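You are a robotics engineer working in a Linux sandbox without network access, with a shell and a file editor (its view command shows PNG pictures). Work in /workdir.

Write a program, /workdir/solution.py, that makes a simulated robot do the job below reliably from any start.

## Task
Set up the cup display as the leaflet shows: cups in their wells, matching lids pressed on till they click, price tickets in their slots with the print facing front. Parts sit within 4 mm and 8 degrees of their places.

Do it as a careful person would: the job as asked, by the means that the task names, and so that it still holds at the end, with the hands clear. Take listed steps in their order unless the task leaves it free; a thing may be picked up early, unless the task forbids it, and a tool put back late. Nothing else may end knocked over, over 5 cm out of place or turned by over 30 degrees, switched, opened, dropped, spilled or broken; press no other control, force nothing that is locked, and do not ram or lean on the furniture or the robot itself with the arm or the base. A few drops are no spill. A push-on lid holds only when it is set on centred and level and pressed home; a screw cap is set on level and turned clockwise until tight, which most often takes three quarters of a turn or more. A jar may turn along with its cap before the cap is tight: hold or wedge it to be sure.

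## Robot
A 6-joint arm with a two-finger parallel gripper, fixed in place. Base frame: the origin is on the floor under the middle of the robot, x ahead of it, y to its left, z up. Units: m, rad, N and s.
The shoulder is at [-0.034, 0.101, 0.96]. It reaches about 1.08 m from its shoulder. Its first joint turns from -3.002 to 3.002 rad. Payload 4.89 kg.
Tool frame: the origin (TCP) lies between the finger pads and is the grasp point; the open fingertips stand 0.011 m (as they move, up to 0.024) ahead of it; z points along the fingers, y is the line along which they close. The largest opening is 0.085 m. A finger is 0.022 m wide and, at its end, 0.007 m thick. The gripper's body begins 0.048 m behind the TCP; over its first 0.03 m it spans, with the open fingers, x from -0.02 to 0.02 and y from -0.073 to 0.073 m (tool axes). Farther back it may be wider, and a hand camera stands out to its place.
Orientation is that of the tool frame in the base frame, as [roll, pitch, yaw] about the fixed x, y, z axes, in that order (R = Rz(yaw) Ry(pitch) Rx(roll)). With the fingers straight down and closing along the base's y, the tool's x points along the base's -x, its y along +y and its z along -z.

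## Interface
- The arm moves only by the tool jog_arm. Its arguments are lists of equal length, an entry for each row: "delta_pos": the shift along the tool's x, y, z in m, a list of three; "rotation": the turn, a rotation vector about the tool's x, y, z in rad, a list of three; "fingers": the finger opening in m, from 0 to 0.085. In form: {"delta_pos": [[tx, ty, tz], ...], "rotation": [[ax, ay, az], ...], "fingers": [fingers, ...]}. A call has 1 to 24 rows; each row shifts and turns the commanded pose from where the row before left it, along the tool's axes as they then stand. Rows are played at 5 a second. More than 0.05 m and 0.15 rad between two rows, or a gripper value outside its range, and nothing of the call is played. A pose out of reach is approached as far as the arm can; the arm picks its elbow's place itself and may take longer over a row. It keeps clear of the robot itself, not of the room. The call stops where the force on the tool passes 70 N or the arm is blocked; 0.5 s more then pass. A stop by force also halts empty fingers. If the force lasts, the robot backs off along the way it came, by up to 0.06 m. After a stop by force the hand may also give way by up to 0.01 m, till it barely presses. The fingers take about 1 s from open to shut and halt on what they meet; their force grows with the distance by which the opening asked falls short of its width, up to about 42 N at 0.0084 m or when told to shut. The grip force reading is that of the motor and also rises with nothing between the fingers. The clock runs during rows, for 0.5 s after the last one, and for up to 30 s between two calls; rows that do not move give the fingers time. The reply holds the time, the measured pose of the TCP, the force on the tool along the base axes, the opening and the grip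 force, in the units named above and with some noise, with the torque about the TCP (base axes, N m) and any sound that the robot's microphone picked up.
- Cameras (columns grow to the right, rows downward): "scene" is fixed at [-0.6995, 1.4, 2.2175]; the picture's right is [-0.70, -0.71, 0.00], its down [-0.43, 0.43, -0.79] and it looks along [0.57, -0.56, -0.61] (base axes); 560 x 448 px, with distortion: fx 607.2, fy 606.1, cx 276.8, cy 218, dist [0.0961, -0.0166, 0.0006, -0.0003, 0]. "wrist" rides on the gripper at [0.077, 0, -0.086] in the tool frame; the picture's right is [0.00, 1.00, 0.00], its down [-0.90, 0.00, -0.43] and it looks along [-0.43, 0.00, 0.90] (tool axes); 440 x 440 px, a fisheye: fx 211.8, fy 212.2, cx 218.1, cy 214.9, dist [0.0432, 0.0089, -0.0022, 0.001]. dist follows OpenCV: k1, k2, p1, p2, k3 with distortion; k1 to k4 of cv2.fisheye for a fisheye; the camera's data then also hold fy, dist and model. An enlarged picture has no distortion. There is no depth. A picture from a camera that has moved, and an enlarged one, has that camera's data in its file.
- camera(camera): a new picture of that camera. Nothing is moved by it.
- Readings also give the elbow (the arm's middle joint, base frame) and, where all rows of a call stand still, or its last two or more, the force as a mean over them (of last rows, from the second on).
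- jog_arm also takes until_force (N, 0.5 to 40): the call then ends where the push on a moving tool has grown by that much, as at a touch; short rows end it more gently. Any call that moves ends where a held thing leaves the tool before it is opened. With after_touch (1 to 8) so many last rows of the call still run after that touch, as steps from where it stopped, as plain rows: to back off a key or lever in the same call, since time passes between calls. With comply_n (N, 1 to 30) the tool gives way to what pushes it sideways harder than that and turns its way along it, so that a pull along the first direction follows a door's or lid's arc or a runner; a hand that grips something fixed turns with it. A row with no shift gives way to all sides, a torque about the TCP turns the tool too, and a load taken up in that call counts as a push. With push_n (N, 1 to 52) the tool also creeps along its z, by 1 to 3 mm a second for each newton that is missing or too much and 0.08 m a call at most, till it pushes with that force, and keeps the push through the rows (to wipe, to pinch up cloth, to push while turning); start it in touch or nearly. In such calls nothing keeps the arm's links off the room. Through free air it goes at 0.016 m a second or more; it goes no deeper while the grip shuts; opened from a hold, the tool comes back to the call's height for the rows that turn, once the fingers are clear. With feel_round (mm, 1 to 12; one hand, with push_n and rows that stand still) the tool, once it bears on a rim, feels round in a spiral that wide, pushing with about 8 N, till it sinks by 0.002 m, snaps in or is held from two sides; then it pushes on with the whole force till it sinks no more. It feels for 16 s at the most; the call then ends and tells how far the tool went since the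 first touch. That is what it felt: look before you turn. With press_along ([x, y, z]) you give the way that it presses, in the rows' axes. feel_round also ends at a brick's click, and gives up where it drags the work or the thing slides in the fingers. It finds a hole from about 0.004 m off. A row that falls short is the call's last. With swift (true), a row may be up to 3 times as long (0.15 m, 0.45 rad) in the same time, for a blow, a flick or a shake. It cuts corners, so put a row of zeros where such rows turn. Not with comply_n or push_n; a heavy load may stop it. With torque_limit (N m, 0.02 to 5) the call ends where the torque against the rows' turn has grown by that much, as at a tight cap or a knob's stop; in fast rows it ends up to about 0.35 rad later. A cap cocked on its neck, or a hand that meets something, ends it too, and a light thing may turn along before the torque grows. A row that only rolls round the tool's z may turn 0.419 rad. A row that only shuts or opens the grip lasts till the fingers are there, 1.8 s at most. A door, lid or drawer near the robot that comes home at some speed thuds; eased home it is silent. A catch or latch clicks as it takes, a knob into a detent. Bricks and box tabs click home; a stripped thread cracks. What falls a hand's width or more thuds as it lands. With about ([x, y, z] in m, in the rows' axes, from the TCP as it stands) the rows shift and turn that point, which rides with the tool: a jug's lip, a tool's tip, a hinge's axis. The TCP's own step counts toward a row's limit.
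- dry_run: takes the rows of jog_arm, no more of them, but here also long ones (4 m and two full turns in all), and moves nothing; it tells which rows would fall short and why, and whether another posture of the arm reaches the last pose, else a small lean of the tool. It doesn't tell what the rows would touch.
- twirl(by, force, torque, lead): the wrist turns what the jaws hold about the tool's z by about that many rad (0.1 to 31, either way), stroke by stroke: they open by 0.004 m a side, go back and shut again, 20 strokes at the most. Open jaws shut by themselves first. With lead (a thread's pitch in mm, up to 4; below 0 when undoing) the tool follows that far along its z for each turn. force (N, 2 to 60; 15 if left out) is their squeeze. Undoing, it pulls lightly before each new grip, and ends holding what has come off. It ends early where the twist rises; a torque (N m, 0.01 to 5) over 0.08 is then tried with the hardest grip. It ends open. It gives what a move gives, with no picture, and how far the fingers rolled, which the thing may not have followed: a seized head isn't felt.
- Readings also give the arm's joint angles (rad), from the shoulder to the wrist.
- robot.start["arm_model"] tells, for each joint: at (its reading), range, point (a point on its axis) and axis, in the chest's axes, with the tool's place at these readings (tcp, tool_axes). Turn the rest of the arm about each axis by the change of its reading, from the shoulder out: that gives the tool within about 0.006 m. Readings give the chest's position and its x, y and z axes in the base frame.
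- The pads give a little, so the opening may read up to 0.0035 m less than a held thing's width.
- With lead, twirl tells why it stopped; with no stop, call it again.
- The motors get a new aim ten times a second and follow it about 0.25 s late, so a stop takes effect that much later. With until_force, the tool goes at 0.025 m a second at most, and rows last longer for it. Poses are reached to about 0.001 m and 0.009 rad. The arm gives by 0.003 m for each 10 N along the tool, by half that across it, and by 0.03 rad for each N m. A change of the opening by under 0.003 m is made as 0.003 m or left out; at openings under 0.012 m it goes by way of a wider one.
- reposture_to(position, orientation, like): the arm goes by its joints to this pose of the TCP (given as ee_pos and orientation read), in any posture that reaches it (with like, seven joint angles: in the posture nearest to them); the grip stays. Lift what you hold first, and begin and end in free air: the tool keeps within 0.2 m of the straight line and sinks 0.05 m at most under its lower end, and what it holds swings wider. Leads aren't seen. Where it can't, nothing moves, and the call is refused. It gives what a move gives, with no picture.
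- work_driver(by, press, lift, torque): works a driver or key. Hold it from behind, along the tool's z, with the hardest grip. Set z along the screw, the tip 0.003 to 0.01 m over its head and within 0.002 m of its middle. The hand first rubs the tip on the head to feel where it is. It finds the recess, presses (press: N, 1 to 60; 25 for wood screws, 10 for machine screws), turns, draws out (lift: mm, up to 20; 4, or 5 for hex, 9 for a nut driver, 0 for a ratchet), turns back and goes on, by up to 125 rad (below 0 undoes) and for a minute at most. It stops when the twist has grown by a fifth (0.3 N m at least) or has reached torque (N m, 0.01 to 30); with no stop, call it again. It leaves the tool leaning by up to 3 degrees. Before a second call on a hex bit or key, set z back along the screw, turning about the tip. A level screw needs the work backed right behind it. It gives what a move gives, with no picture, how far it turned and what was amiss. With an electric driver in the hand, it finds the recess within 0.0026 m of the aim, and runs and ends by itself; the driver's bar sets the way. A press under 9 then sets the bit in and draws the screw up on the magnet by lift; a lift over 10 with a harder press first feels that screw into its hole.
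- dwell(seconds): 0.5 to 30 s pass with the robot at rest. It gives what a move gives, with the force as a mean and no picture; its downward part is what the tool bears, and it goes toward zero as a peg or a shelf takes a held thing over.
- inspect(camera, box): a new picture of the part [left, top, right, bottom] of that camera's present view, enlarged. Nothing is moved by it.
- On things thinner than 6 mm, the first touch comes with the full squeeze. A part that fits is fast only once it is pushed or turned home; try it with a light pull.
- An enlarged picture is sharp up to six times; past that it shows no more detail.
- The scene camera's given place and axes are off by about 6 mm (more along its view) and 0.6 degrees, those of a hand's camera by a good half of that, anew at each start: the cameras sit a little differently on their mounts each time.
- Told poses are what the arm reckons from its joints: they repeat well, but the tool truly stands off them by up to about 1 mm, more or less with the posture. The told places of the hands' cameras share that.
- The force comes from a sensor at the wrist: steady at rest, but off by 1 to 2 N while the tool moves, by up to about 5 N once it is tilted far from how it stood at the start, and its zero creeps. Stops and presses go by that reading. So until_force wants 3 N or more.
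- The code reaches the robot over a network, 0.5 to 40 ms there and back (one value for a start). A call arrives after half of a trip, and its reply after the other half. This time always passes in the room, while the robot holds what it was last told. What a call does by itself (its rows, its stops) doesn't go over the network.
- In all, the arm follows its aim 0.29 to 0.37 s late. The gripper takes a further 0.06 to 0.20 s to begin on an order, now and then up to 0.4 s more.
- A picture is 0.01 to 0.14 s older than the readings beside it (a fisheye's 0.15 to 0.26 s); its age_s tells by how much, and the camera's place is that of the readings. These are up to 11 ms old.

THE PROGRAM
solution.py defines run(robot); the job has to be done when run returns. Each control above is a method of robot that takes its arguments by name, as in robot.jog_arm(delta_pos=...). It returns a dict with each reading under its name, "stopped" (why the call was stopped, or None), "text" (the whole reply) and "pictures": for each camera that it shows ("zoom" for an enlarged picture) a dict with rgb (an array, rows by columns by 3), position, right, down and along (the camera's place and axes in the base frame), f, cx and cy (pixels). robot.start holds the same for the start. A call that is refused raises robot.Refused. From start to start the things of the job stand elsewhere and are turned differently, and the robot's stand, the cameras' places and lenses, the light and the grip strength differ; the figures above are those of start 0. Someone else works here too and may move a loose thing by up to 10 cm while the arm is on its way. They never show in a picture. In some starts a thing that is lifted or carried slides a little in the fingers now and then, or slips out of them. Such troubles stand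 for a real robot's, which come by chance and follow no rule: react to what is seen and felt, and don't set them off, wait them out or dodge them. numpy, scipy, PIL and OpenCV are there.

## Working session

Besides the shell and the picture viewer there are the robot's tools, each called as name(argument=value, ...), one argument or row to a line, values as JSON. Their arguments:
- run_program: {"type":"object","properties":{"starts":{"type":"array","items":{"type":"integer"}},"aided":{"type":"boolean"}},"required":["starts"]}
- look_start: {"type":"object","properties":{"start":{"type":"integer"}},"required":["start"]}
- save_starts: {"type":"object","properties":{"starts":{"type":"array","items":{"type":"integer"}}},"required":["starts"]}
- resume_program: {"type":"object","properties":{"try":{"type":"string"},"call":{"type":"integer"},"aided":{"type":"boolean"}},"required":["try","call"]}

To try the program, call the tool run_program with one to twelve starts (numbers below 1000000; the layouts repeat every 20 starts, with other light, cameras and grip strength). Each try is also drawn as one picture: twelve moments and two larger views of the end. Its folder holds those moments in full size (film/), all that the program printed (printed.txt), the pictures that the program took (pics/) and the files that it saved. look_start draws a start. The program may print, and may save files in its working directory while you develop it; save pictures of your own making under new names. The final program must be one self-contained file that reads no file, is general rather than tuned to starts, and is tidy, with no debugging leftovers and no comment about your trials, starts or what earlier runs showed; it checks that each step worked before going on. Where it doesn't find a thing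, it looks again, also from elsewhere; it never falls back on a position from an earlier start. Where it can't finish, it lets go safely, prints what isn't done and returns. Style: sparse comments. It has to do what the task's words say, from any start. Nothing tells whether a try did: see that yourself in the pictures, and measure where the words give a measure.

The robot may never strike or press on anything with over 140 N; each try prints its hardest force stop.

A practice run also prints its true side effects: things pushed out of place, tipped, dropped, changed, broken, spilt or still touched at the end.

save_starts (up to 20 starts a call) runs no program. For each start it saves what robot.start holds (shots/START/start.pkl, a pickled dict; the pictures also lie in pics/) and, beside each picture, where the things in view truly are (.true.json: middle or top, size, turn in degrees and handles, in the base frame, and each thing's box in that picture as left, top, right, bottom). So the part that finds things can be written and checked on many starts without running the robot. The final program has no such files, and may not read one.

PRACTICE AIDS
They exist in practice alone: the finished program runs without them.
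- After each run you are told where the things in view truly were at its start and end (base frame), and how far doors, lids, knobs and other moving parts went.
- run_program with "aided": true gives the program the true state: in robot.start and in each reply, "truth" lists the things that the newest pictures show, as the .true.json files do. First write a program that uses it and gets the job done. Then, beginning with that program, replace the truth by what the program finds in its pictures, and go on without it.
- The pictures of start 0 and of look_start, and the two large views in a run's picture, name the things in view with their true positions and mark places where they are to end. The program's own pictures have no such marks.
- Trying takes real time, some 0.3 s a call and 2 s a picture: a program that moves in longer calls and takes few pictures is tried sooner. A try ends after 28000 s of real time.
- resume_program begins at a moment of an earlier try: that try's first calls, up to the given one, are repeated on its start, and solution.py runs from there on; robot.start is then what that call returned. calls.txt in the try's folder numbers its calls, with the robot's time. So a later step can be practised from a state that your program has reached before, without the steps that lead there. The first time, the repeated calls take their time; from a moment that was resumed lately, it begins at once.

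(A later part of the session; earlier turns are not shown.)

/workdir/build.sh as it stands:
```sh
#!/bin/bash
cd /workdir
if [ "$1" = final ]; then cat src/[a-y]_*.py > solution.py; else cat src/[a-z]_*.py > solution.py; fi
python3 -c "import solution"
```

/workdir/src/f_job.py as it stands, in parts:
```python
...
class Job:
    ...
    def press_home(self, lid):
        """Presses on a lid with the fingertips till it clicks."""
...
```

```bash
cd /workdir && cat src/e_scout.py
```

```text
class Scout:
    """Takes the hand's camera about and keeps what is known of the table up to date."""

    def __init__(self, table):
        self.table, self.arm = table, table.arm
        self.lens = View(self.arm.reply["pictures"]["wrist"])
        self.told_camera = self.arm.pose.inverse @ self.lens.told
        self.mount, self.white = np.zeros(6), np.ones(3)

    @property
    def camera_in_hand(self):
        return self.told_camera @ Pose(self.mount[:3], turn(self.mount[3:]))

    def view_of(self, picture):
        return View(picture, self.mount, self.arm.pose, self.arm.opening, self.white)

    def zoom(self, point, half):
        """An enlarged picture that reaches this far round the point."""
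        local = (self.arm.pose @ self.camera_in_hand).inverse(point)
        reach = np.arctan(half / np.linalg.norm(local)) * self.lens.focal[0] * 1.05
        middle = np.clip(self.lens.project_local(local), reach, self.lens.size - reach)
        box = np.clip(np.r_[middle - reach, middle + reach], 0, np.tile(self.lens.size, 2))
        reply = self.arm.call("inspect", camera="wrist", box=[int(round(v)) for v in box])
        return self.view_of(reply["pictures"]["zoom"])

    def look(self, point, half, askew, distance, slant, lean):
        """Looks at the point from about this heading, distance and slant, as near as reach and room allow."""
        yaw = self.table.facing + askew
        outward = wrap(np.arctan2(point[1], point[0]) - yaw)
        changes = product((0, 0.25, 0.5, 1), (0, 0.15, -0.15, 0.3, -0.3), (0, 0.03, 0.06, 0.12))
        for share, tilt, farther in sorted(changes, key=lambda c: c[0] * abs(outward) + abs(c[1]) + 5 * c[2]):
            axes = hand_axes(yaw + share * outward, lean + tilt)
            sight = hand_axes(yaw + share * outward, slant + tilt)[:, 2]
            hand = Pose(point - sight * (distance + farther) - axes @ self.camera_in_hand.p, axes)
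            if self.table.allows(hand) and self.table.safe_height(hand, hand, WIDE_OPEN) < hand.p[2]:
                self.table.travel(hand, WIDE_OPEN)
                return self.zoom(point, half)
        raise Trouble("there is no place to look from")

    def overview(self, x, y, askew=0.0):
        slant, lean = (0.15, 0.0) if askew else (0.5, 0.25)
        return self.look(self.table.origin([x, y, 0]), 0.2, askew, 0.33, slant, lean)

    def in_front(self, view, skip=None):
        """The known parts that stand before the camera."""
        return [part for part in self.table.parts if part is not skip and part.pose is not None
                and (part.pose.p - view.camera.p) @ view.camera.R[:, 2] > 0.05]

    def cover(self, view, skip=None, point=None):
        """Where the hand and the known parts stand in the picture; with a point, only what is before it."""
        table = self.table
        depth = np.inf if point is None else np.linalg.norm(point - view.camera.p)
        solids = [part.pose(part.points) for part in self.in_front(view, skip)
                  if np.linalg.norm(part.pose.p - view.camera.p) < depth
                  and not (skip and skip.kind == "lid" and part is table.cups[skip.index])]
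        if point is not None:
            solids += [block.solid(table.board) for block in table.fixtures() if block.screens(point, view.camera.p)]
        return view.hand_mask | view.silhouette(*solids, grow=4)

    # The stand

    def spot_stand(self):
        """Finds the stand roughly, in a wide picture from one place after another."""
        table = self.table
        for x, y in ((0.60, 0.05), (0.66, 0.3), (0.66, -0.2), (0.45, 0.05), (0.45, 0.4), (0.45, -0.35)):
            table.travel(Pose(np.array([x, y, table.board + 0.34]), hand_axes(0, 0.25)), WIDE_OPEN)
            view = self.view_of(self.arm.call("camera", camera="wrist")["pictures"]["wrist"])
            stand = find_white_oblong(view, table.board, table.empty_wells)
            if stand is not None:
                return stand
        raise Trouble("the stand was not found")

    def measure_stand(self, calibrate):
        """Fits the stand, and the camera's mount if asked, to four close views; says whether that worked."""
        table, views, hidden = self.table, [], []
        for y, side, lean in ((0.1, 1, 0.3), (-0.08, 1, 0.0), (-0.1, -1, 0.3), (0.08, -1, 0.0)):
            slant = lean + (0.05 if table.held else 0.3)
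            views.append(self.look(table.stand([-0.02, y, UPPER_TIER]), 0.11, side * np.pi / 2, 0.24, slant, lean))
            if table.held:
                table.held.pose = self.arm.pose @ table.held.in_hand
            hidden.append(self.cover(views[-1]))
        views.append(self.overview(-0.06, 0))
        hidden.append(self.cover(views[-1]))
        wells = table.empty_wells
        leads = [slide_stand(view, table.stand, wells, mask) for view, mask in zip(views, hidden)]
        stand, mount, support = fit_stand(views, table.stand, self.mount, (6, 9, 5, 3, 2), calibrate, wells, hidden, leads)
        if support < 0.6:
            return False
        table.move_stand(stand)
        if calibrate:
            self.mount, self.white = mount, white_of(views, stand)
        return True

    def find_stand(self, calibrate=False):
        if self.table.stand is not None and self.measure_stand(calibrate):
            return
        for _ in range(2):
            self.table.move_stand(self.spot_stand())
            if self.measure_stand(calibrate):
                return
        raise Trouble("the stand could not be measured")

    def sees_stand(self, view):
        """Whether the view bears out that the stand is where it was."""
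        stand = self.table.stand
        local, at, normals, found = match_stand(view, stand, 5, self.table.empty_wells, self.cover(view))
        if len(local) < 12:
            return True
        errors = abs(((view.project(stand(local)) - at) * normals).sum(1)) / view.scale(stand(local.mean(0)))
        return (found & (errors < 0.0008)).mean() > 0.4

    # The parts

    def survey(self):
        self.find_stand(calibrate=True)
        views = [self.overview(-0.06, -0.32)]
        views += [self.look(self.table.origin([-0.15, y, 0.02]), 0.11, 0, 0.25, 0.7, 0.3) for y in (-0.13, 0, 0.13)]
        views.append(self.overview(-0.06, 0.32))
        for part in self.table.parts:
            self.recognise(part, views)
        for view in views:
            self.note_clutter(view)

    def board_scale(self, view):
        return view.scale(view.on_level(view.size / 2, self.table.board))

    def unexplained(self, view, parts):
        """The pixels on which none of these parts lies."""
        solids = [part.pose(part.points) for part in parts]
        return view.silhouette(*solids, grow=int(self.board_scale(view) * 0.003) + 1) == 0

    def strays(self, view, part):
        """The blobs of the part's colour that no other known part accounts for."""
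        alike = [other for other in self.in_front(view, part) if abs(wrap(np.radians(HUES[other.index] - HUES[part.index]))) < 0.9]
        return view.blobs((view.labels == part.index) & self.unexplained(view, alike), self.board_scale(view))

    def note_clutter(self, view):
        """Coloured things that are no known part become obstacles."""
        table, scale = self.table, self.board_scale(view)
        table.clutter = [block for block in table.clutter
                         if not view.inside(view.project(block.pose.p), block.radius * view.scale(block.pose.p))]
        mask = ((view.labels >= 0) & self.unexplained(view, self.in_front(view))).astype(np.uint8)
        for blob in view.blobs(cv2.morphologyEx(mask, cv2.MORPH_OPEN, disc(scale * 0.01)), scale):
            points = view.on_level(cv2.findNonZero(blob)[:, 0].astype(float), table.board + 0.03)
            centre, radius = cv2.minEnclosingCircle(points[:, :2].astype(np.float32))
            middle = np.r_[centre, table.board + 0.03]
            if 0.012 < radius < 0.06 and not table.on_stand(middle):
                table.clutter.append(Block(upright(middle), (0, 0), radius + 0.008, table.board + 0.062, True))

    def recognise(self, part, views):
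        """Looks among the stray blobs for the part standing upright on the board or in the rack."""
        table = self.table
        in_rack = part.kind == "ticket"
        part.floor = table.board + RACK_TOP if in_rack else -np.inf
        height = table.board + part.height / 2 + RACK_FLOOR * in_rack
        yaws = table.facing + np.radians(np.arange(-90, 90, 10)) if in_rack else [0]
        best, best_score = None, 0.5
        for view in views:
            for blob in self.strays(view, part):
                reach, middle = blob_extent(blob), view.on_level(blob_middle(blob), height)
                poses = [centred_on(view, part, upright(middle, yaw), reach) for yaw in yaws]
                costs = misfit(view, part, poses, reach)
                if costs.min() > 1.3 or table.on_stand(middle):
                    continue
                pixels = np.clip(0.003 * view.scale(middle), 3, 10)
                fit = fit_part(part, poses[costs.argmin()], [view], (0.005, 0.005, 0.0004, 0.002, 0.002, 0.1),
                               reaches=(pixels, pixels * 0.7, 2.5, 2, 2))
                score = fit.support + 0.35 - 0.7 * misfit(view, part, [fit.pose], reach)[0]
                if score > best_score and fit.shown > 0.25 and coloured(view, part, fit.pose):
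                    best, best_score = (fit.pose, view), score
        if best is None:
            return False
        part.pose = read_print(part, best[0], [best[1]], upright_only=True) if in_rack else best[0]
        part.home = part.home or part.pose
        return True

    def locate(self, part, point, centred=False):
        """Looks closely from three sides for the part near the point, however it lies."""
        table = self.table
        views = [self.look(point, 0.07, askew, 0.24, 0.55, 0.2) for askew in (1.3, 0, -1.3)]
        place = table.place_of(part)
        guesses = [place] if np.linalg.norm(place.p - point) < 0.04 else []
        if self.recognise(part, views):
            if support_of(part, part.pose, views, [self.cover(view, part, part.pose.p) for view in views]) > 0.8:
                part.pose = right_way_round(part, part.pose, views)
                return True
            guesses.append(part.pose)
            part.forget()
        blobs = [min(self.strays(view, part), default=None,
                     key=lambda blob: np.linalg.norm(blob_middle(blob) - view.project(point))) for view in views]
        seeing, blobs = [view for view, blob in zip(views, blobs) if blob is not None], [b for b in blobs if b is not None]
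        middle, miss = triangulate(seeing, [blob_middle(blob) for blob in blobs]) if len(blobs) > 1 else (point, np.inf)
        level = table.level_at(middle)
        part.floor = level if level > table.board else -np.inf
        if miss < 0.025 and abs(middle[2] - table.board - 0.04) < 0.07:
            if not centred and np.linalg.norm(middle - point) > 0.04:
                return self.locate(part, middle, centred=True)
            guesses += likely_poses(part, seeing, blobs, middle)
        hidden = [self.cover(view, part, middle) for view in views]
        poses = [fit_part(part, guess, views, [0.005] * 3 + [0.2] * 3, hidden=hidden, reaches=(12, 8, 5, 3, 2, 2)).pose
                 for guess in guesses]
        fits = [Fit(pose, support_of(part, pose, views, hidden), 1) for pose in poses
                if pose(part.points)[:, 2].min() > table.board - 0.003
                and any(coloured(view, part, pose, mask) for view, mask in zip(views, hidden))]
        best = max(fits, key=lambda fit: fit.support, default=None)
        if best and best.support > LEAST_SUPPORT[part.kind]:
            part.pose = levelled(part, right_way_round(part, best.pose, views), level)
        return part.pose is not None

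    def search(self, part):
        """Looks for a part whose place is not known: round where it was last seen, then all over the table."""
        table = self.table
        place = table.place_of(part).p
        last = place if part.last_seen is None else part.last_seen
        if part.last_seen is not None and np.linalg.norm(last - place) < 0.04 and self.locate(part, place):
            return
        near = table.origin.inverse(last)[:2]
        spots = sorted(product((-0.12, 0.1), (-0.38, -0.13, 0.13, 0.38)), key=lambda spot: np.linalg.norm(spot - near))
        tried = []
        for spot, askew in [(near, 0), (near, -np.pi / 2), *product(spots, [0]), *product(spots, [-np.pi / 2])]:
            with suppress(Trouble):
                view = self.overview(*spot, askew)
                points = [view.on_level(blob_middle(blob), table.board + 0.015) for blob in self.strays(view, part)]
                for point in sorted(points, key=lambda point: np.linalg.norm(point - last))[:3]:
                    if sum(np.linalg.norm(point - other) < 0.03 for other in tried) < 2:
                        tried.append(point)
                        if self.locate(part, point):
                            self.note_clutter(view)
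                            return
        raise Trouble("it was not found")

    def confirm(self, part, trusted):
        """Measures a resting part from where the hand is; says whether it is there."""
        view = self.zoom(part.pose.p, 0.045 if part.kind == "ticket" else 0.075)
        for attempt in range(2):
            spread, axes = (0.004, 0.004, 0.003 if part.kind == "ticket" else 0.0004, 0.001, 0.001, 0.05), np.eye(3)
            if part.stands_on_edge(part.pose):
                spread, axes = (0.004, 0.004, 0.0004, 0.003, 0.05, 0.05), part.pose.R
            fit = fit_part(part, part.pose, [view], spread, axes, hidden=[self.cover(view, part, part.pose.p)],
                           reaches=(9, 6, 4, 2.5, 2))
            if fit.support > (LEAST_SUPPORT[part.kind] if trusted or coloured(view, part, fit.pose) else 0.85):
                part.pose = fit.pose
                if part.kind != "ticket":
                    self.note_clutter(view)
                return True
            if trusted:
                return True
            if attempt or part.kind == "ticket" or not self.recognise(part, [view]):
                return False

    def front_view(self, y, half):
        return self.look(self.table.stand([-0.05, y, 0.035]), half, 0, 0.15 + half, 0.85, 0.45)

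    def seated(self, part, view):
        """Whether the view shows the part in its place."""
        table = self.table
        place = table.place_of(part)
        part.floor = table.level_at(place.p)
        spread = (0.001, 0.003, 0.003, 0.1, 0.03, 0.02) if part.kind == "ticket" else (0.002, 0.002, 0.001, 0.02, 0.02, 0.002)
        fit = fit_outline(part, place, [view], spread, place.R, hidden=[self.cover(view, part, place.p)],
                          reaches=(10, 7, 4, 2.5, 2), by_colour=part.kind == "ticket")
        pose = read_print(part, fit.pose, [view]) if part.kind == "ticket" else fit.pose
        if fit.support > LEAST_SUPPORT[part.kind] and coloured(view, part, pose) and table.in_place(part, pose):
            part.pose = pose
            return True
        return False
```

```bash
cd /workdir && cat src/f_job.py
```

```text
# By kind: how deep a part goes in, the force that tells of a touch, the step of the search, and how short it may stop.
SEATING = {"cup": (WELL_DEPTH, 3, (0.0012, 0.0012), 0.0025),
           "lid": (LID_HEIGHT - LID_ABOVE_RIM, 3, (0.001, 0.001), 0.002),
           "ticket": (SLOT_DEPTH, 4, (0.0005, 0.0008), 0.003)}
SEARCH = [(0, 0), (1, 0), (-1, 0), (0, 0), (0, 1), (0, -1), (1.4, 1.4), (-1.4, -1.4), (1.4, -1.4), (-1.4, 1.4)]


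class Job:
    def __init__(self, robot):
        self.arm = Arm(robot)
        self.table = Table(self.arm)
        self.scout = Scout(self.table)
        self.grasp = None
        self.failures = Counter()

    def pick(self, part, least_room):
        """Takes the part up, unless it turns out to be in its place already; says whether it did."""
        table, heading, searched = self.table, None, False
        for _ in range(7):
            if part.pose is None:
                self.scout.search(part)
                searched = True
                if table.in_place(part, part.pose):
                    return False
            planned = table.plan(part, heading, least_room)
            hand, opening = planned.hand, planned.wide + 0.016
            rise = max(0.06 if part.height < 0.02 else 0.045, table.safe_height(hand, hand, opening) - hand.p[2])
            table.travel(hand.shifted(UP * rise), opening)
            if not self.scout.confirm(part, searched):
                part.forget()
                continue
            heading = heading_of(hand.R)[0]
            self.grasp = table.plan(part, heading, least_room)
            change = hand.twist_to(self.grasp.hand)
            if np.linalg.norm(change[:3]) > 0.006 or np.linalg.norm(change[3:]) > 0.15:
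                continue
            if self.close_on(self.grasp, rise):
                middle = self.arm.pose.inverse(part.pose.p)
                part.in_hand, part.floor = Pose(middle * [1, 0, 1], self.grasp.in_hand.R), -np.inf
                return True
            self.arm.move(self.grasp.hand.shifted(UP * rise), step=0.012)
            point = part.pose.p
            part.forget()
            searched = self.scout.locate(part, point)
        raise Trouble("it could not be taken")

    def close_on(self, grasp, rise):
        """Comes down round the part and shuts the fingers; says whether they hold it."""
        arm, hand = self.arm, grasp.hand
        arm.move(hand.shifted(UP * (rise - 0.008)), fingers=grasp.wide, step=0.004)
        if arm.move(hand.shifted(UP * 0.007 * grasp.touches_down), step=0.005, until_force=5):
            return False
        if grasp.touches_down:
            arm.feel(-UP * 0.013, 3, step=0.001)
            arm.move(arm.aim.shifted(hand.R[2, 2] * UP * (tip_reach(grasp.wide) - tip_reach(grasp.width))), rest=1)
        elif np.linalg.norm(arm.pose.p - hand.p) > 0.0009:
            arm.move(hand, rest=1)
        arm.grip(grasp.tight, rows=4)
        if grasp.holds_at(arm.opening):
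            return True
        arm.grip(grasp.wide)
        return False

    def carry(self, part, pose):
        self.table.travel(pose @ part.in_hand.inverse)

    def weigh_grip(self, part):
        """Measures how the held part lies in the hand; gives the view and whether the measure can be trusted."""
        hand = self.arm.pose
        part.pose = hand @ part.in_hand
        if not self.grasp.holds_at(self.arm.opening):
            raise Trouble("it has left the fingers")
        view = self.scout.zoom(part.pose.p, 0.05)
        if self.grasp.thin:
            shift = ticket_shift(view, part.pose)
            pose = part.pose if shift is None else part.pose @ upright(shift)
            trusted = shift is not None and abs(shift[1]) < 0.0013
        else:
            roll = 0.02 if self.grasp.by_edges else 0.005
            fit = fit_outline(part, part.pose, [view], (0.001, 0.0007, 0.0007, 0.01, 0.015, roll), hand.R)
            loose = fit_outline(part, part.pose, [view], (0.005, 0.0007, 0.005, 0.02, 0.2, roll), hand.R,
                                reaches=(16, 12, 8, 5, 3, 2, 2))
            fit = loose if loose.support > fit.support + 0.08 else fit
            pose, trusted = fit.pose if fit.support > 0.4 else part.pose, True
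        part.in_hand, part.pose = hand.inverse @ pose, pose
        return view, trusted

    def square_up(self, part):
        """Stands a ticket that has slid in the fingers on the tier before its slot, and grips it afresh."""
        arm, table = self.arm, self.table
        part.in_hand = self.grasp.in_hand
        standing = table.place_of(part).shifted(table.stand.R @ [-0.009, 0, SLOT_DEPTH])
        hand = standing @ part.in_hand.inverse
        self.carry(part, standing.shifted(UP * 0.016))
        if not arm.feel(-UP * 0.026, 3):
            raise Trouble("it meets nothing")
        arm.move(hand.shifted(UP * max(arm.aim.p[2] - hand.p[2] - 0.004, 0)), fingers=self.grasp.slack, rest=2, free=False)
        arm.move(hand, step=0.002, until_force=4)
        arm.grip(self.grasp.tight)

    def sink(self, part, goal, depth, force):
        """Lowers the held part from this far above the goal; gives how far short of it the part stopped."""
        arm = self.arm
        above = goal.shifted(UP * depth) @ part.in_hand.inverse
        if self.table.room(goal @ part.in_hand.inverse, self.grasp.slack, self.table.blocks()) < -0.002:
            raise Trouble("the hand has no room to put it in")
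        if not arm.move(Pose(np.r_[above.p[:2], arm.aim.p[2]], above.R)) and not arm.move(above, step=0.004, until_force=force):
            arm.centre_over(above)
            if not arm.feel(-UP * (depth + 0.006), force):
                if part.kind == "lid":
                    self.table.cups[part.index].forget()
                raise Trouble("it meets nothing")
        if not self.grasp.holds_at(arm.opening):
            raise Trouble("it has left the fingers")
        return (arm.pose @ part.in_hand).p[2] - goal.p[2]

    def insert(self, part):
        table, arm = self.table, self.arm
        depth, force, step, slack = SEATING[part.kind]
        turned = table.place_of(part).inverse @ self.grasp.goal
        stand_checks = 2

        def hover():
            self.carry(part, (table.place_of(part) @ turned).shifted(UP * (depth + 0.016)))
            return self.weigh_grip(part)

        for count, offset in enumerate(SEARCH[:4] if self.grasp.by_edges else SEARCH):
            view, trusted = hover()
            if stand_checks and not self.scout.sees_stand(view):
                stand_checks -= 1
                self.scout.find_stand()
                view, trusted = hover()
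            if self.grasp.thin and (not trusted or count == 3):
                self.square_up(part)
                hover()
            arm.sounds.clear()
            goal = (table.place_of(part) @ turned).shifted(table.stand.R @ np.r_[np.multiply(offset, step), 0])
            if self.sink(part, goal, depth + 0.003, force) < slack:
                break
            arm.rise(0.008)
        else:
            raise Trouble("it does not go in")
        if part.kind == "lid":
            resting = arm.aim
            arm.feel(-UP * 0.009, 16, step=0.0015)
            arm.move(resting.shifted(-UP * 0.001), rest=1, free=False)
        self.let_go(part)

    def let_go(self, part):
        part.pose, part.in_hand = self.arm.pose @ part.in_hand, None
        self.arm.grip(self.grasp.slack)
        self.arm.rise(0.04)

    def set_down(self, part, pose):
        self.carry(part, pose.shifted(UP * 0.025))
        self.weigh_grip(part)
        self.carry(part, pose.shifted(UP * 0.02))
        self.arm.feel(-UP * 0.035, 3)
        self.let_go(part)

    def press_home(self, lid):
        """Presses on a lid with the fingertips till it clicks."""
        arm, table = self.arm, self.table
        hand = Pose(lid.pose(UP * LID_HEIGHT / 2) + UP * (tip_reach(0.02) + 0.004), hand_axes(table.facing - np.pi / 2))
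        for force in (22, 28):
            if any("snap" in sound or "click" in sound for sound in arm.sounds):
                break
            table.travel(hand.shifted(UP * 0.015), 0.02)
            arm.move(hand, step=0.01)
            arm.feel(-UP * 0.022, force)
            arm.move(hand.shifted(UP * 0.03), step=0.012, rest=1)

    def check(self, part):
        place = self.table.place_of(part)
        view = self.scout.front_view(row_y(part.index), 0.05) if part.kind == "ticket" else self.scout.zoom(place.p, 0.045)
        if not self.scout.seated(part, view):
            part.forget()
            raise Trouble("it does not sit in its place")

    def install(self, part, least_room):
        for _ in range(5):
            if not self.pick(part, least_room):
                self.arm.sounds.clear()
                break
            if self.grasp.final:
                self.insert(part)
                self.check(part)
                break
            self.set_down(part, self.grasp.goal)
            if part.kind == "ticket":
                part.forget()
        else:
            raise Trouble("it does not come to lie within the hand's reach")
        if part.kind == "lid":
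            self.press_home(part)
        part.placed = True

    def free_hand(self):
        """Puts down what the hand still holds, and clears the fingers."""
        arm, part = self.arm, self.table.held
        if part is None:
            return
        if self.grasp.holds_at(arm.opening):
            with suppress(Trouble):
                arm.rise(0.02)
                self.set_down(part, self.table.parking(part, self.grasp.slack))
        if self.table.held:
            if self.grasp.holds_at(arm.opening):
                arm.feel(-UP * 0.25, 3, step=0.005)
            self.let_go(part)
        part.forget()

    def pending(self, parts):
        return [part for part in reversed(parts) if not part.placed and self.failures[part] < 8
                and (part.kind != "lid" or self.table.cups[part.index].placed)]

    def complete(self, parts):
        """Works through the parts. One that has fallen comes next; one that is hemmed in waits for the others."""
        fallen = None
        while self.pending(parts):
            part = min(self.pending(parts), key=lambda part: (part is not fallen, self.failures[part]))
            self.grasp = fallen = None
            try:
                self.install(part, 0.002 if self.failures[part] < 3 else -0.002)
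            except Trouble as trouble:
                print(f"{part.name}: {trouble}")
                self.failures[part] += 1
                fallen = self.table.held
                self.free_hand()

    def review(self):
        """Looks the display over from the front, and forgets what is no longer in place."""
        table = self.table
        for pair in ((0, 1), (2, 3), (4, 5)):
            middle = np.mean([row_y(i) for i in pair])
            view = self.scout.front_view(middle, 0.09)
            if not self.scout.sees_stand(view):
                self.scout.find_stand()
                view = self.scout.front_view(middle, 0.09)
            for part in table.lids + table.tickets:
                if part.index in pair and part.placed and not self.scout.seated(part, view):
                    part.forget()

    def work(self):
        table = self.table
        self.scout.survey()
        for reviews_left in (2, 1, 0):
            for parts in (table.cups, table.lids, table.tickets):
                self.complete(parts)
            if reviews_left:
                self.review()
            if not self.pending(table.parts):
                break

    def withdraw(self):
        self.free_hand()
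        point = self.arm.aim.p if self.table.stand is None else self.table.stand([-0.15, 0, 0.25])
        self.table.travel(Pose(point, hand_axes(0)), WIDE_OPEN)


def run(robot):
    job = Job(robot)
    for step in (job.work, job.withdraw):
        try:
            step()
        except Trouble as trouble:
            print(f"Stopped: {trouble}")
    missing = [part.name for part in job.table.parts if not part.placed]
    print("Not done: " + ", ".join(missing) if missing else "The display is set up.")
```

```bash
cd /workdir && sed -i "s/^_DROP = .*/_DROP = {'ticket': 0, 'lid': 0, 'cup': 0}/" src/z_debug.py && ./build.sh && grep -n "_DROP =" solution.py
```

```text
1712:_DROP = {'ticket': 0, 'lid': 0, 'cup': 0}
```

run_program(
  starts=[40,41,42,43,44,45,46,47,48,49],
)

```text
start 40: the program ran to its end; ended at 526 s after 318 calls; force stops 0; side effects: none; picture: runs/019_start40/film.png
truly, at the start (base frame, m): yellow cup middle [0.555, 0.49, 0.749], turned -90.0 degrees; red cup middle [0.47, 0.407, 0.752], turned -90.0 degrees; green cup middle [0.626, 0.389, 0.754], turned 16.0 degrees; orange cup middle [0.468, 0.481, 0.757], turned -63.0 degrees; blue cup middle [0.64, 0.49, 0.76], turned -90.0 degrees; purple cup middle [0.555, 0.407, 0.762], turned -90.0 degrees; yellow price ticket middle [0.467, 0.165, 0.752], turned -90.0 degrees; red price ticket middle [0.467, 0.034, 0.752], turned -90.0 degrees; green price ticket middle [0.467, 0.295, 0.752], turned -90.0 degrees; orange price ticket middle [0.467, -0.031, 0.752], turned -90.0 degrees; blue price ticket middle [0.467, 0.099, 0.752], turned -90.0 degrees; purple price ticket middle [0.467, 0.23, 0.752], turned -90.0 degrees; yellow lid middle [0.465, -0.228,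 0.737], turned -90.0 degrees; red lid middle [0.639, -0.228, 0.737], turned -90.0 degrees; green lid middle [0.552, -0.143, 0.737], turned -90.0 degrees; orange lid middle [0.639, -0.143, 0.737], turned -90.0 degrees
truly, at the end (base frame, m): yellow cup middle [0.62, 0.302, 0.771], turned -90.0 degrees; red cup middle [0.621, 0.233, 0.774], turned -90.0 degrees; green cup middle [0.622, 0.168, 0.776], turned 16.0 degrees; orange cup middle [0.621, 0.099, 0.779], turned -63.0 degrees; blue cup middle [0.62, 0.031, 0.782], turned -89.0 degrees; purple cup middle [0.623, -0.037, 0.784], turned -107.0 degrees; yellow price ticket middle [0.552, 0.302, 0.755], turned -90.0 degrees; red price ticket middle [0.551, 0.234, 0.755], turned -90.0 degrees; green price ticket middle [0.552, 0.166, 0.755], turned -90.0 degrees; orange price ticket middle [0.551, 0.098, 0.755], turned -90.0 degrees; blue price ticket middle [0.551, 0.031, 0.755], turned -90.0 degrees; purple price ticket middle [0.551, -0.037, 0.755], turned -90.0 degrees; yellow lid middle [0.62, 0.302, 0.787], turned -90.0 degrees; red lid middle [0.621, 0.233, 0.792], turned -60.0 degrees; green lid middle [0.622, 0.168, 0.797], turned -100.0 degrees; orange lid middle [0.621, 0.099, 0.803], turned -130.0 degrees
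green ticket: the way was cut short: stopped in row 4: the held thing left the tool; the commanded pose is now
The display is set up.

start 41: the program ran to its end; ended at 504 s after 303 calls; force stops 0; side effects: none; picture: runs/019_start41/film.png
truly, at the start (base frame, m): yellow cup middle [0.636, 0.472, 0.749], turned 77.0 degrees; red cup middle [0.57, 0.407, 0.752], turned -90.0 degrees; green cup middle [0.74, 0.407, 0.754], turned -90.0 degrees; orange cup middle [0.57, 0.49, 0.757], turned -90.0 degrees; blue cup middle [0.74, 0.49, 0.76], turned -90.0 degrees; purple cup middle [0.655, 0.407, 0.762], turned -90.0 degrees; yellow price ticket middle [0.567, 0.165, 0.752], turned -90.0 degrees; red price ticket middle [0.567, 0.034, 0.752], turned -90.0 degrees; green price ticket middle [0.567, 0.295, 0.752], turned -90.0 degrees; orange price ticket middle [0.567, -0.031, 0.752], turned -90.0 degrees; blue price ticket middle [0.567, 0.099, 0.752], turned -90.0 degrees; purple price ticket middle [0.567, 0.23, 0.752], turned -90.0 degrees; yellow lid middle [0.565, -0.228, 0.737], turned -90.0 degrees; red lid middle [0.739, -0.228, 0.737], turned -90.0 degrees; green lid middle [0.652, -0.143, 0.737], turned -90.0 degrees; orange lid middle [0.739, -0.143, 0.737], turned -90.0 degrees
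truly, at the end (base frame, m): yellow cup middle [0.722, 0.302, 0.771], turned 76.0 degrees; red cup middle [0.721, 0.233, 0.774], turned -90.0 degrees; green cup middle [0.72, 0.167, 0.776], turned -90.0 degrees; orange cup middle [0.721, 0.099, 0.779], turned -90.0 degrees; blue cup middle [0.721, 0.03, 0.782], turned -90.0 degrees; purple cup middle [0.722, -0.039, 0.784], turned -90.0 degrees; yellow price ticket middle [0.651, 0.302, 0.755], turned -90.0 degrees; red price ticket middle [0.651, 0.233, 0.755], turned -90.0 degrees; green price ticket middle [0.651, 0.166, 0.755], turned -90.0 degrees; orange price ticket middle [0.651, 0.098, 0.755], turned -90.0 degrees; blue price ticket middle [0.651, 0.03, 0.755], turned -90.0 degrees; purple price ticket middle [0.651, -0.038, 0.755], turned -90.0 degrees; yellow lid middle [0.722, 0.302, 0.787], turned -146.0 degrees; red lid middle [0.721, 0.233, 0.792], turned -56.0 degrees; green lid middle [0.72, 0.167, 0.797], turned -90.0 degrees; orange lid middle [0.721, 0.099, 0.803], turned -130.0 degrees
The display is set up.

start 42: the program ran to its end; ended at 537 s after 334 calls; force stops 0; side effects: none; picture: runs/019_start42/film.png
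truly, at the start (base frame, m): yellow cup middle [0.705, 0.54, 0.749], turned -90.0 degrees; red cup middle [0.606, 0.475, 0.752], turned -46.0 degrees; green cup middle [0.79, 0.457, 0.754], turned -90.0 degrees; orange cup middle [0.62, 0.54, 0.757], turned -90.0 degrees; blue cup middle [0.79, 0.54, 0.76], turned -90.0 degrees; purple cup middle [0.705, 0.457, 0.762], turned -90.0 degrees; yellow price ticket middle [0.617, 0.215, 0.752], turned -90.0 degrees; red price ticket middle [0.617, 0.084, 0.752], turned -90.0 degrees; green price ticket middle [0.617, 0.345, 0.752], turned -90.0 degrees; orange price ticket middle [0.617, 0.019, 0.752], turned -90.0 degrees; blue price ticket middle [0.617, 0.149, 0.752], turned -90.0 degrees; purple price ticket middle [0.617, 0.28, 0.752], turned -90.0 degrees; yellow lid middle [0.615, -0.178, 0.737], turned -90.0 degrees; red lid middle [0.789, -0.178, 0.737], turned -90.0 degrees; green lid middle [0.702, -0.093, 0.737], turned -90.0 degrees; orange lid middle [0.789, -0.093, 0.737], turned -90.0 degrees
truly, at the end (base frame, m): yellow cup middle [0.77, 0.353, 0.771], turned -88.0 degrees; red cup middle [0.77, 0.285, 0.774], turned -46.0 degrees; green cup middle [0.77, 0.217, 0.776], turned -90.0 degrees; orange cup middle [0.77, 0.149, 0.779], turned -90.0 degrees; blue cup middle [0.77, 0.081, 0.782], turned -91.0 degrees; purple cup middle [0.772, 0.012, 0.784], turned -89.0 degrees; yellow price ticket middle [0.701, 0.352, 0.755], turned -90.0 degrees; red price ticket middle [0.701, 0.285, 0.755], turned -90.0 degrees; green price ticket middle [0.701, 0.216, 0.755], turned -90.0 degrees; orange price ticket middle [0.701, 0.149, 0.755], turned -90.0 degrees; blue price ticket middle [0.701, 0.081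, 0.755], turned -90.0 degrees; purple price ticket middle [0.701, 0.013, 0.755], turned -90.0 degrees; yellow lid middle [0.77, 0.353, 0.787], turned -90.0 degrees; red lid middle [0.77, 0.285, 0.792], turned -60.0 degrees; green lid middle [0.77, 0.217, 0.797], turned -90.0 degrees; orange lid middle [0.77, 0.149, 0.803], turned -130.0 degrees
green ticket: the way was cut short: stopped in row 5: the held thing left the tool; the commanded pose is now
The display is set up.

start 43: the program ran to its end; ended at 491 s after 311 calls; force stops 0; side effects: none; picture: runs/019_start43/film.png
truly, at the start (base frame, m): yellow cup middle [0.705, 0.34, 0.749], turned -90.0 degrees; red cup middle [0.62, 0.257, 0.752], turned -90.0 degrees; green cup middle [0.782, 0.272, 0.754], turned -169.0 degrees; orange cup middle [0.62, 0.34, 0.757], turned -90.0 degrees; blue cup middle [0.79, 0.34, 0.76], turned -90.0 degrees; purple cup middle [0.705, 0.257, 0.762], turned -90.0 degrees; yellow price ticket middle [0.617, 0.015, 0.752], turned -90.0 degrees; red price ticket middle [0.617, -0.116, 0.752], turned -90.0 degrees; green price ticket middle [0.617, 0.145, 0.752], turned -90.0 degrees; orange price ticket middle [0.617, -0.181, 0.752], turned -90.0 degrees; blue price ticket middle [0.617, -0.051, 0.752], turned -90.0 degrees; purple price ticket middle [0.617, 0.08, 0.752], turned -90.0 degrees; yellow lid middle [0.615, -0.378, 0.737], turned -90.0 degrees; red lid middle [0.795, -0.364, 0.737], turned -81.0 degrees; green lid middle [0.702, -0.293, 0.737], turned -90.0 degrees; orange lid middle [0.789, -0.293, 0.737], turned -90.0 degrees
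truly, at the end (base frame, m): yellow cup middle [0.771, 0.152, 0.771], turned -90.0 degrees; red cup middle [0.771, 0.084, 0.774], turned -90.0 degrees; green cup middle [0.771, 0.015, 0.776], turned -169.0 degrees; orange cup middle [0.77, -0.052, 0.779], turned -89.0 degrees; blue cup middle [0.77, -0.12, 0.782], turned -90.0 degrees; purple cup middle [0.772, -0.187, 0.784], turned -90.0 degrees; yellow price ticket middle [0.701, 0.151, 0.755], turned -90.0 degrees; red price ticket middle [0.701, 0.085, 0.755], turned -90.0 degrees; green price ticket middle [0.701, 0.016, 0.755], turned -90.0 degrees; orange price ticket middle [0.701, -0.053, 0.755], turned -90.0 degrees; blue price ticket middle [0.701, -0.12, 0.755], turned -90.0 degrees; purple price ticket middle [0.701, -0.187, 0.755], turned -90.0 degrees; yellow lid middle [0.771, 0.152, 0.787], turned -90.0 degrees; red lid middle [0.771, 0.084, 0.792], turned -32.0 degrees; green lid middle [0.771, 0.015, 0.797], turned -90.0 degrees; orange lid middle [0.77, -0.052, 0.803], turned -129.0 degrees
The display is set up.

start 44: the program ran to its end; ended at 508 s after 311 calls; force stops 0; side effects: none; picture: runs/019_start44/film.png
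truly, at the start (base frame, m): yellow cup middle [0.605, 0.44, 0.749], turned -90.0 degrees; red cup middle [0.502, 0.344, 0.752], turned 43.0 degrees; green cup middle [0.69, 0.357, 0.754], turned -90.0 degrees; orange cup middle [0.52, 0.44, 0.757], turned -90.0 degrees; blue cup middle [0.69, 0.44, 0.76], turned -90.0 degrees; purple cup middle [0.605, 0.357, 0.762], turned -90.0 degrees; yellow price ticket middle [0.517, 0.115, 0.752], turned -90.0 degrees; red price ticket middle [0.517, -0.016, 0.752], turned -90.0 degrees; green price ticket middle [0.517, 0.245, 0.752], turned -90.0 degrees; orange price ticket middle [0.517, -0.081, 0.752], turned -90.0 degrees; blue price ticket middle [0.517, 0.049, 0.752], turned -90.0 degrees; purple price ticket middle [0.517, 0.18, 0.752], turned -90.0 degrees; yellow lid middle [0.515, -0.278, 0.737], turned -90.0 degrees; red lid middle [0.689, -0.278, 0.737], turned -90.0 degrees; green lid middle [0.602, -0.193, 0.737], turned -90.0 degrees; orange lid middle [0.689, -0.193, 0.737], turned -90.0 degrees
truly, at the end (base frame, m): yellow cup middle [0.67, 0.251, 0.771], turned -90.0 degrees; red cup middle [0.671, 0.184, 0.774], turned 45.0 degrees; green cup middle [0.671, 0.116, 0.776], turned -90.0 degrees; orange cup middle [0.67, 0.048, 0.779], turned -89.0 degrees; blue cup middle [0.671, -0.02, 0.782], turned -89.0 degrees; purple cup middle [0.672, -0.087, 0.784], turned -89.0 degrees; yellow price ticket middle [0.601, 0.251, 0.755], turned -90.0 degrees; red price ticket middle [0.601, 0.184, 0.755], turned -90.0 degrees; green price ticket middle [0.601, 0.117, 0.755], turned -90.0 degrees; orange price ticket middle [0.601, 0.048, 0.755], turned -90.0 degrees; blue price ticket middle [0.601,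 -0.019, 0.755], turned -90.0 degrees; purple price ticket middle [0.601, -0.087, 0.755], turned -90.0 degrees; yellow lid middle [0.67, 0.251, 0.787], turned -90.0 degrees; red lid middle [0.671, 0.184, 0.792], turned -58.0 degrees; green lid middle [0.671, 0.116, 0.797], turned -90.0 degrees; orange lid middle [0.67, 0.048, 0.803], turned -129.0 degrees
The display is set up.

start 45: the program ran to its end; ended at 496 s after 312 calls; force stops 0; side effects: none; picture: runs/019_start45/film.png
truly, at the start (base frame, m): yellow cup middle [0.555, 0.49, 0.749], turned -90.0 degrees; red cup middle [0.47, 0.407, 0.752], turned -90.0 degrees; green cup middle [0.64, 0.407, 0.754], turned -90.0 degrees; orange cup middle [0.47, 0.49, 0.757], turned -90.0 degrees; blue cup middle [0.64, 0.49, 0.76], turned -90.0 degrees; purple cup middle [0.555, 0.407, 0.762], turned -90.0 degrees; yellow price ticket middle [0.467, 0.165, 0.752], turned -90.0 degrees; red price ticket middle [0.467, 0.034, 0.752], turned -90.0 degrees; green price ticket middle [0.467, 0.295, 0.752], turned -90.0 degrees; orange price ticket middle [0.467, -0.031, 0.752], turned -90.0 degrees; blue price ticket middle [0.467, 0.099, 0.752], turned -90.0 degrees; purple price ticket middle [0.467, 0.23, 0.752], turned -90.0 degrees; yellow lid middle [0.465, -0.228, 0.737], turned -90.0 degrees; red lid middle [0.631, -0.246, 0.737], turned 141.0 degrees; green lid middle [0.552, -0.143, 0.737], turned -90.0 degrees; orange lid middle [0.639, -0.143, 0.737], turned -90.0 degrees
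truly, at the end (base frame, m): yellow cup middle [0.621, 0.301, 0.771], turned -90.0 degrees; red cup middle [0.622, 0.234, 0.774], turned -90.0 degrees; green cup middle [0.621, 0.165, 0.776], turned -90.0 degrees; orange cup middle [0.621, 0.099, 0.779], turned -90.0 degrees; blue cup middle [0.621, 0.03, 0.782], turned -89.0 degrees; purple cup middle [0.622, -0.038, 0.784], turned -90.0 degrees; yellow price ticket middle [0.551, 0.301, 0.755], turned -90.0 degrees; red price ticket middle [0.551, 0.234, 0.755], turned -90.0 degrees; green price ticket middle [0.551, 0.167, 0.755], turned -90.0 degrees; orange price ticket middle [0.551, 0.099, 0.755], turned -90.0 degrees; blue price ticket middle [0.551, 0.03, 0.755], turned -90.0 degrees; purple price ticket middle [0.551, -0.038, 0.755], turned -90.0 degrees; yellow lid middle [0.621, 0.301, 0.787], turned -90.0 degrees; red lid middle [0.622, 0.234, 0.792], turned 141.0 degrees; green lid middle [0.621, 0.165, 0.797], turned -90.0 degrees; orange lid middle [0.621, 0.099, 0.803], turned -130.0 degrees
The display is set up.

start 46: the program ran to its end; ended at 485 s after 300 calls; force stops 0; side effects: none; picture: runs/019_start46/film.png
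truly, at the start (base frame, m): yellow cup middle [0.655, 0.39, 0.749], turned -90.0 degrees; red cup middle [0.57, 0.307, 0.752], turned -90.0 degrees; green cup middle [0.754, 0.321, 0.754], turned -56.0 degrees; orange cup middle [0.561, 0.378, 0.757], turned -9.0 degrees; blue cup middle [0.74, 0.39, 0.76], turned -90.0 degrees; purple cup middle [0.655, 0.307, 0.762], turned -90.0 degrees; yellow price ticket middle [0.567, 0.065, 0.752], turned -90.0 degrees; red price ticket middle [0.567, -0.066, 0.752], turned -90.0 degrees; green price ticket middle [0.567, 0.195, 0.752], turned -90.0 degrees; orange price ticket middle [0.567, -0.131, 0.752], turned -90.0 degrees; blue price ticket middle [0.567, -0.001, 0.752], turned -90.0 degrees; purple price ticket middle [0.567, 0.13, 0.752], turned -90.0 degrees; yellow lid middle [0.565, -0.328, 0.737], turned -90.0 degrees; red lid middle [0.739, -0.328, 0.737], turned -90.0 degrees; green lid middle [0.652, -0.243, 0.737], turned -90.0 degrees; orange lid middle [0.739, -0.243, 0.737], turned -90.0 degrees
truly, at the end (base frame, m): yellow cup middle [0.72, 0.201, 0.771], turned -90.0 degrees; red cup middle [0.722, 0.133, 0.774], turned -88.0 degrees; green cup middle [0.72, 0.066, 0.776], turned -55.0 degrees; orange cup middle [0.721, -0.002, 0.779], turned -9.0 degrees; blue cup middle [0.721, -0.07, 0.782], turned -90.0 degrees; purple cup middle [0.722, -0.137, 0.784], turned -90.0 degrees; yellow price ticket middle [0.651, 0.202, 0.755], turned -90.0 degrees; red price ticket middle [0.651, 0.134, 0.755], turned -90.0 degrees; green price ticket middle [0.651, 0.067, 0.755], turned -90.0 degrees; orange price ticket middle [0.651, -0.002, 0.755], turned -90.0 degrees; blue price ticket middle [0.651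, -0.069, 0.755], turned -90.0 degrees; purple price ticket middle [0.651, -0.137, 0.755], turned -90.0 degrees; yellow lid middle [0.72, 0.201, 0.787], turned -90.0 degrees; red lid middle [0.722, 0.133, 0.792], turned -57.0 degrees; green lid middle [0.72, 0.066, 0.797], turned -90.0 degrees; orange lid middle [0.721, -0.002, 0.803], turned -130.0 degrees
The display is set up.

start 47: the program ran to its end; ended at 493 s after 304 calls; force stops 0; side effects: none; picture: runs/019_start47/film.png
truly, at the start (base frame, m): yellow cup middle [0.7, 0.402, 0.749], turned -145.0 degrees; red cup middle [0.62, 0.307, 0.752], turned -90.0 degrees; green cup middle [0.79, 0.307, 0.754], turned -90.0 degrees; orange cup middle [0.62, 0.39, 0.757], turned -90.0 degrees; blue cup middle [0.79, 0.39, 0.76], turned -90.0 degrees; purple cup middle [0.691, 0.304, 0.762], turned 12.0 degrees; yellow price ticket middle [0.617, 0.065, 0.752], turned -90.0 degrees; red price ticket middle [0.617, -0.066, 0.752], turned -90.0 degrees; green price ticket middle [0.617, 0.195, 0.752], turned -90.0 degrees; orange price ticket middle [0.617, -0.131, 0.752], turned -90.0 degrees; blue price ticket middle [0.617, -0.001, 0.752], turned -90.0 degrees; purple price ticket middle [0.617, 0.13, 0.752], turned -90.0 degrees; yellow lid middle [0.615, -0.328, 0.737], turned -90.0 degrees; red lid middle [0.789, -0.328, 0.737], turned -90.0 degrees; green lid middle [0.702, -0.243, 0.737], turned -90.0 degrees; orange lid middle [0.789, -0.243, 0.737], turned -90.0 degrees
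truly, at the end (base frame, m): yellow cup middle [0.771, 0.202, 0.771], turned -144.0 degrees; red cup middle [0.771, 0.134, 0.774], turned -90.0 degrees; green cup middle [0.772, 0.065, 0.776], turned -90.0 degrees; orange cup middle [0.772, -0.002, 0.779], turned -90.0 degrees; blue cup middle [0.771, -0.07, 0.782], turned -90.0 degrees; purple cup middle [0.772, -0.137, 0.784], turned 12.0 degrees; yellow price ticket middle [0.701, 0.202, 0.755], turned -90.0 degrees; red price ticket middle [0.701, 0.134, 0.755], turned -90.0 degrees; green price ticket middle [0.701, 0.066, 0.755], turned -90.0 degrees; orange price ticket middle [0.701, -0.002, 0.755], turned -90.0 degrees; blue price ticket middle [0.702, -0.07, 0.755], turned -90.0 degrees; purple price ticket middle [0.701, -0.137, 0.755], turned -90.0 degrees; yellow lid middle [0.771, 0.202, 0.787], turned -90.0 degrees; red lid middle [0.771, 0.134, 0.792], turned -70.0 degrees; green lid middle [0.772, 0.065, 0.797], turned -90.0 degrees; orange lid middle [0.772, -0.002, 0.803], turned -130.0 degrees
The display is set up.

start 48: the program ran to its end; ended at 528 s after 327 calls; force stops 0; side effects: none; picture: runs/019_start48/film.png
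truly, at the start (base frame, m): yellow cup middle [0.605, 0.44, 0.749], turned -90.0 degrees; red cup middle [0.52, 0.357, 0.752], turned -90.0 degrees; green cup middle [0.69, 0.357, 0.754], turned -90.0 degrees; orange cup middle [0.52, 0.44, 0.757], turned -90.0 degrees; blue cup middle [0.69, 0.44, 0.76], turned -90.0 degrees; purple cup middle [0.605, 0.357, 0.762], turned -90.0 degrees; yellow price ticket middle [0.517, 0.115, 0.752], turned -90.0 degrees; red price ticket middle [0.517, -0.016, 0.752], turned -90.0 degrees; green price ticket middle [0.517, 0.245, 0.752], turned -90.0 degrees; orange price ticket middle [0.517, -0.081, 0.752], turned -90.0 degrees; blue price ticket middle [0.517, 0.049, 0.752], turned -90.0 degrees; purple price ticket middle [0.517, 0.18, 0.752], turned -90.0 degrees; yellow lid middle [0.515, -0.278, 0.737], turned -90.0 degrees; red lid middle [0.689, -0.278, 0.737], turned -90.0 degrees; green lid middle [0.602, -0.193, 0.737], turned -90.0 degrees; orange lid middle [0.689, -0.193, 0.737], turned -90.0 degrees
truly, at the end (base frame, m): yellow cup middle [0.672, 0.251, 0.771], turned -76.0 degrees; red cup middle [0.671, 0.184, 0.774], turned -90.0 degrees; green cup middle [0.671, 0.117, 0.776], turned -90.0 degrees; orange cup middle [0.671, 0.049, 0.779], turned -90.0 degrees; blue cup middle [0.67, -0.019, 0.782], turned -90.0 degrees; purple cup middle [0.672, -0.087, 0.784], turned -90.0 degrees; yellow price ticket middle [0.601, 0.251, 0.755], turned -90.0 degrees; red price ticket middle [0.601, 0.184, 0.755], turned -90.0 degrees; green price ticket middle [0.601, 0.117, 0.755], turned -90.0 degrees; orange price ticket middle [0.601, 0.049, 0.755], turned -90.0 degrees; blue price ticket middle [0.601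, -0.019, 0.755], turned -90.0 degrees; purple price ticket middle [0.601, -0.087, 0.755], turned -90.0 degrees; yellow lid middle [0.672, 0.251, 0.787], turned -90.0 degrees; red lid middle [0.671, 0.184, 0.792], turned -59.0 degrees; green lid middle [0.671, 0.117, 0.797], turned -90.0 degrees; orange lid middle [0.671, 0.049, 0.803], turned -130.0 degrees
The display is set up.

start 49: the program ran to its end; ended at 535 s after 339 calls; force stops 0; side effects: none; picture: runs/019_start49/film.png
truly, at the start (base frame, m): yellow cup middle [0.655, 0.49, 0.749], turned -90.0 degrees; red cup middle [0.569, 0.388, 0.752], turned -157.0 degrees; green cup middle [0.74, 0.407, 0.754], turned -90.0 degrees; orange cup middle [0.58, 0.508, 0.757], turned -117.0 degrees; blue cup middle [0.74, 0.49, 0.76], turned -90.0 degrees; purple cup middle [0.655, 0.407, 0.762], turned -90.0 degrees; yellow price ticket middle [0.567, 0.165, 0.752], turned -90.0 degrees; red price ticket middle [0.567, 0.034, 0.752], turned -90.0 degrees; green price ticket middle [0.567, 0.295, 0.752], turned -90.0 degrees; orange price ticket middle [0.567, -0.031, 0.752], turned -90.0 degrees; blue price ticket middle [0.567, 0.099, 0.752], turned -90.0 degrees; purple price ticket middle [0.567, 0.23, 0.752], turned -90.0 degrees; yellow lid middle [0.582, -0.241, 0.737], turned 166.0 degrees; red lid middle [0.739, -0.228, 0.737], turned -90.0 degrees; green lid middle [0.652, -0.143, 0.737], turned -90.0 degrees; orange lid middle [0.739, -0.143, 0.737], turned -90.0 degrees
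truly, at the end (base frame, m): yellow cup middle [0.722, 0.302, 0.771], turned -94.0 degrees; red cup middle [0.721, 0.233, 0.774], turned -156.0 degrees; green cup middle [0.722, 0.165, 0.776], turned -90.0 degrees; orange cup middle [0.721, 0.099, 0.779], turned -117.0 degrees; blue cup middle [0.721, 0.03, 0.782], turned -90.0 degrees; purple cup middle [0.722, -0.037, 0.784], turned -90.0 degrees; yellow price ticket middle [0.651, 0.302, 0.755], turned -90.0 degrees; red price ticket middle [0.651, 0.234, 0.755], turned -90.0 degrees; green price ticket middle [0.651, 0.166, 0.755], turned -90.0 degrees; orange price ticket middle [0.651, 0.098, 0.755], turned -90.0 degrees; blue price ticket middle [0.651, 0.031, 0.755], turned -90.0 degrees; purple price ticket middle [0.651, -0.037, 0.755], turned -90.0 degrees; yellow lid middle [0.722, 0.302, 0.787], turned 169.0 degrees; red lid middle [0.721, 0.233, 0.792], turned -59.0 degrees; green lid middle [0.722, 0.165, 0.797], turned -90.0 degrees; orange lid middle [0.721, 0.099, 0.803], turned -129.0 degrees
yellow ticket: the way was cut short: stopped in row 4: the held thing left the tool; the commanded pose is no
The display is set up.
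```

```bash
cd /workdir && for d in runs/019_start4*; do echo $d $(grep -c "press_home.*snap\|press_home.*click" $d/log.txt) $(grep "seated.*\(blue\|purple\) lid" $d/log.txt | awk '{print $6}' | tr '\n' ' '); done; grep -h "press_home\|seated.* lid" runs/019_start40/log.txt | cut -c1-200; ls runs/019_start40 runs/019_start40/film
```

```text
runs/019_start40 6 True True True True
runs/019_start41 6 True True True True
runs/019_start42 6 True True True True
runs/019_start43 6 True True True True
runs/019_start44 6 True True True True
runs/019_start45 6 True True True True
runs/019_start46 6 True True True True
runs/019_start47 6 True True True True
runs/019_start48 6 True True True True
runs/019_start49 6 True True True True
  [124 198s] seated purple lid True sup 1.00 [-0.12  0.65 -0.1 ] [-0.4 -0.1  0. ]
  [124 198s] press_home ['snap'] calls 0
  [141 224s] seated blue lid True sup 0.99 [-0.58  0.64 -0.43] [-0.6 -0.1 -0. ]
  [141 224s] press_home ['snap'] calls 0
  [158 249s] seated orange lid True sup 0.99 [ 0.73  0.41 -0.65] [-0.3 -0.2  0. ]
  [158 249s] press_home ['snap'] calls 0
  [174 274s] seated green lid True sup 0.97 [ 0.21  0.9  -0.47] [-0.4 -0.2 -0. ]
  [174 274s] press_home ['snap'] calls 0
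  [190 302s] seated red lid True sup 0.99 [-0.09  0.04 -0.03] [-0.8 -0.3 -0. ]
  [190 302s] press_home ['snap'] calls 0
  [205 329s] seated yellow lid True sup 1.00 [ 0.19  0.45 -0.24] [-0.6 -0.3  0. ]
  [205 329s] press_home ['snap'] calls 0
  [313 520s] seated yellow lid True sup 0.97 [ 0.18  0.62 -0.47] [ 0.  -0.5 -0. ]
  [313 520s] seated red lid True sup 0.98 [ 0.26  0.36 -0.09] [-0.1 -0.5  0. ]
  [315 522s] seated green lid True sup 0.98 [0.23 1.55 0.04] [ 0.1 -0.4 -0. ]
  [315 522s] seated orange lid True sup 0.98 [ 0.35  1.13 -0.17] [-0.1 -0.3  0. ]
  [317 524s] seated blue lid True sup 0.97 [-0.74  1.27  0.  ] [-0.  -0.3 -0. ]
  [317 524s] seated purple lid True sup 0.94 [0.84 1.02 0.3 ] [-0.1 -0.2  0. ]
runs/019_start40:
calls.txt
film
film.png
log.txt
pics
printed.txt
rec.pkl
solution.py

runs/019_start40/film:
00_0s.png
01_27s.png
02_49s.png
03_79s.png
04_103s.png
05_131s.png
06_166s.png
07_207s.png
08_262s.png
09_346s.png
10_432s.png
11_526s.png
```

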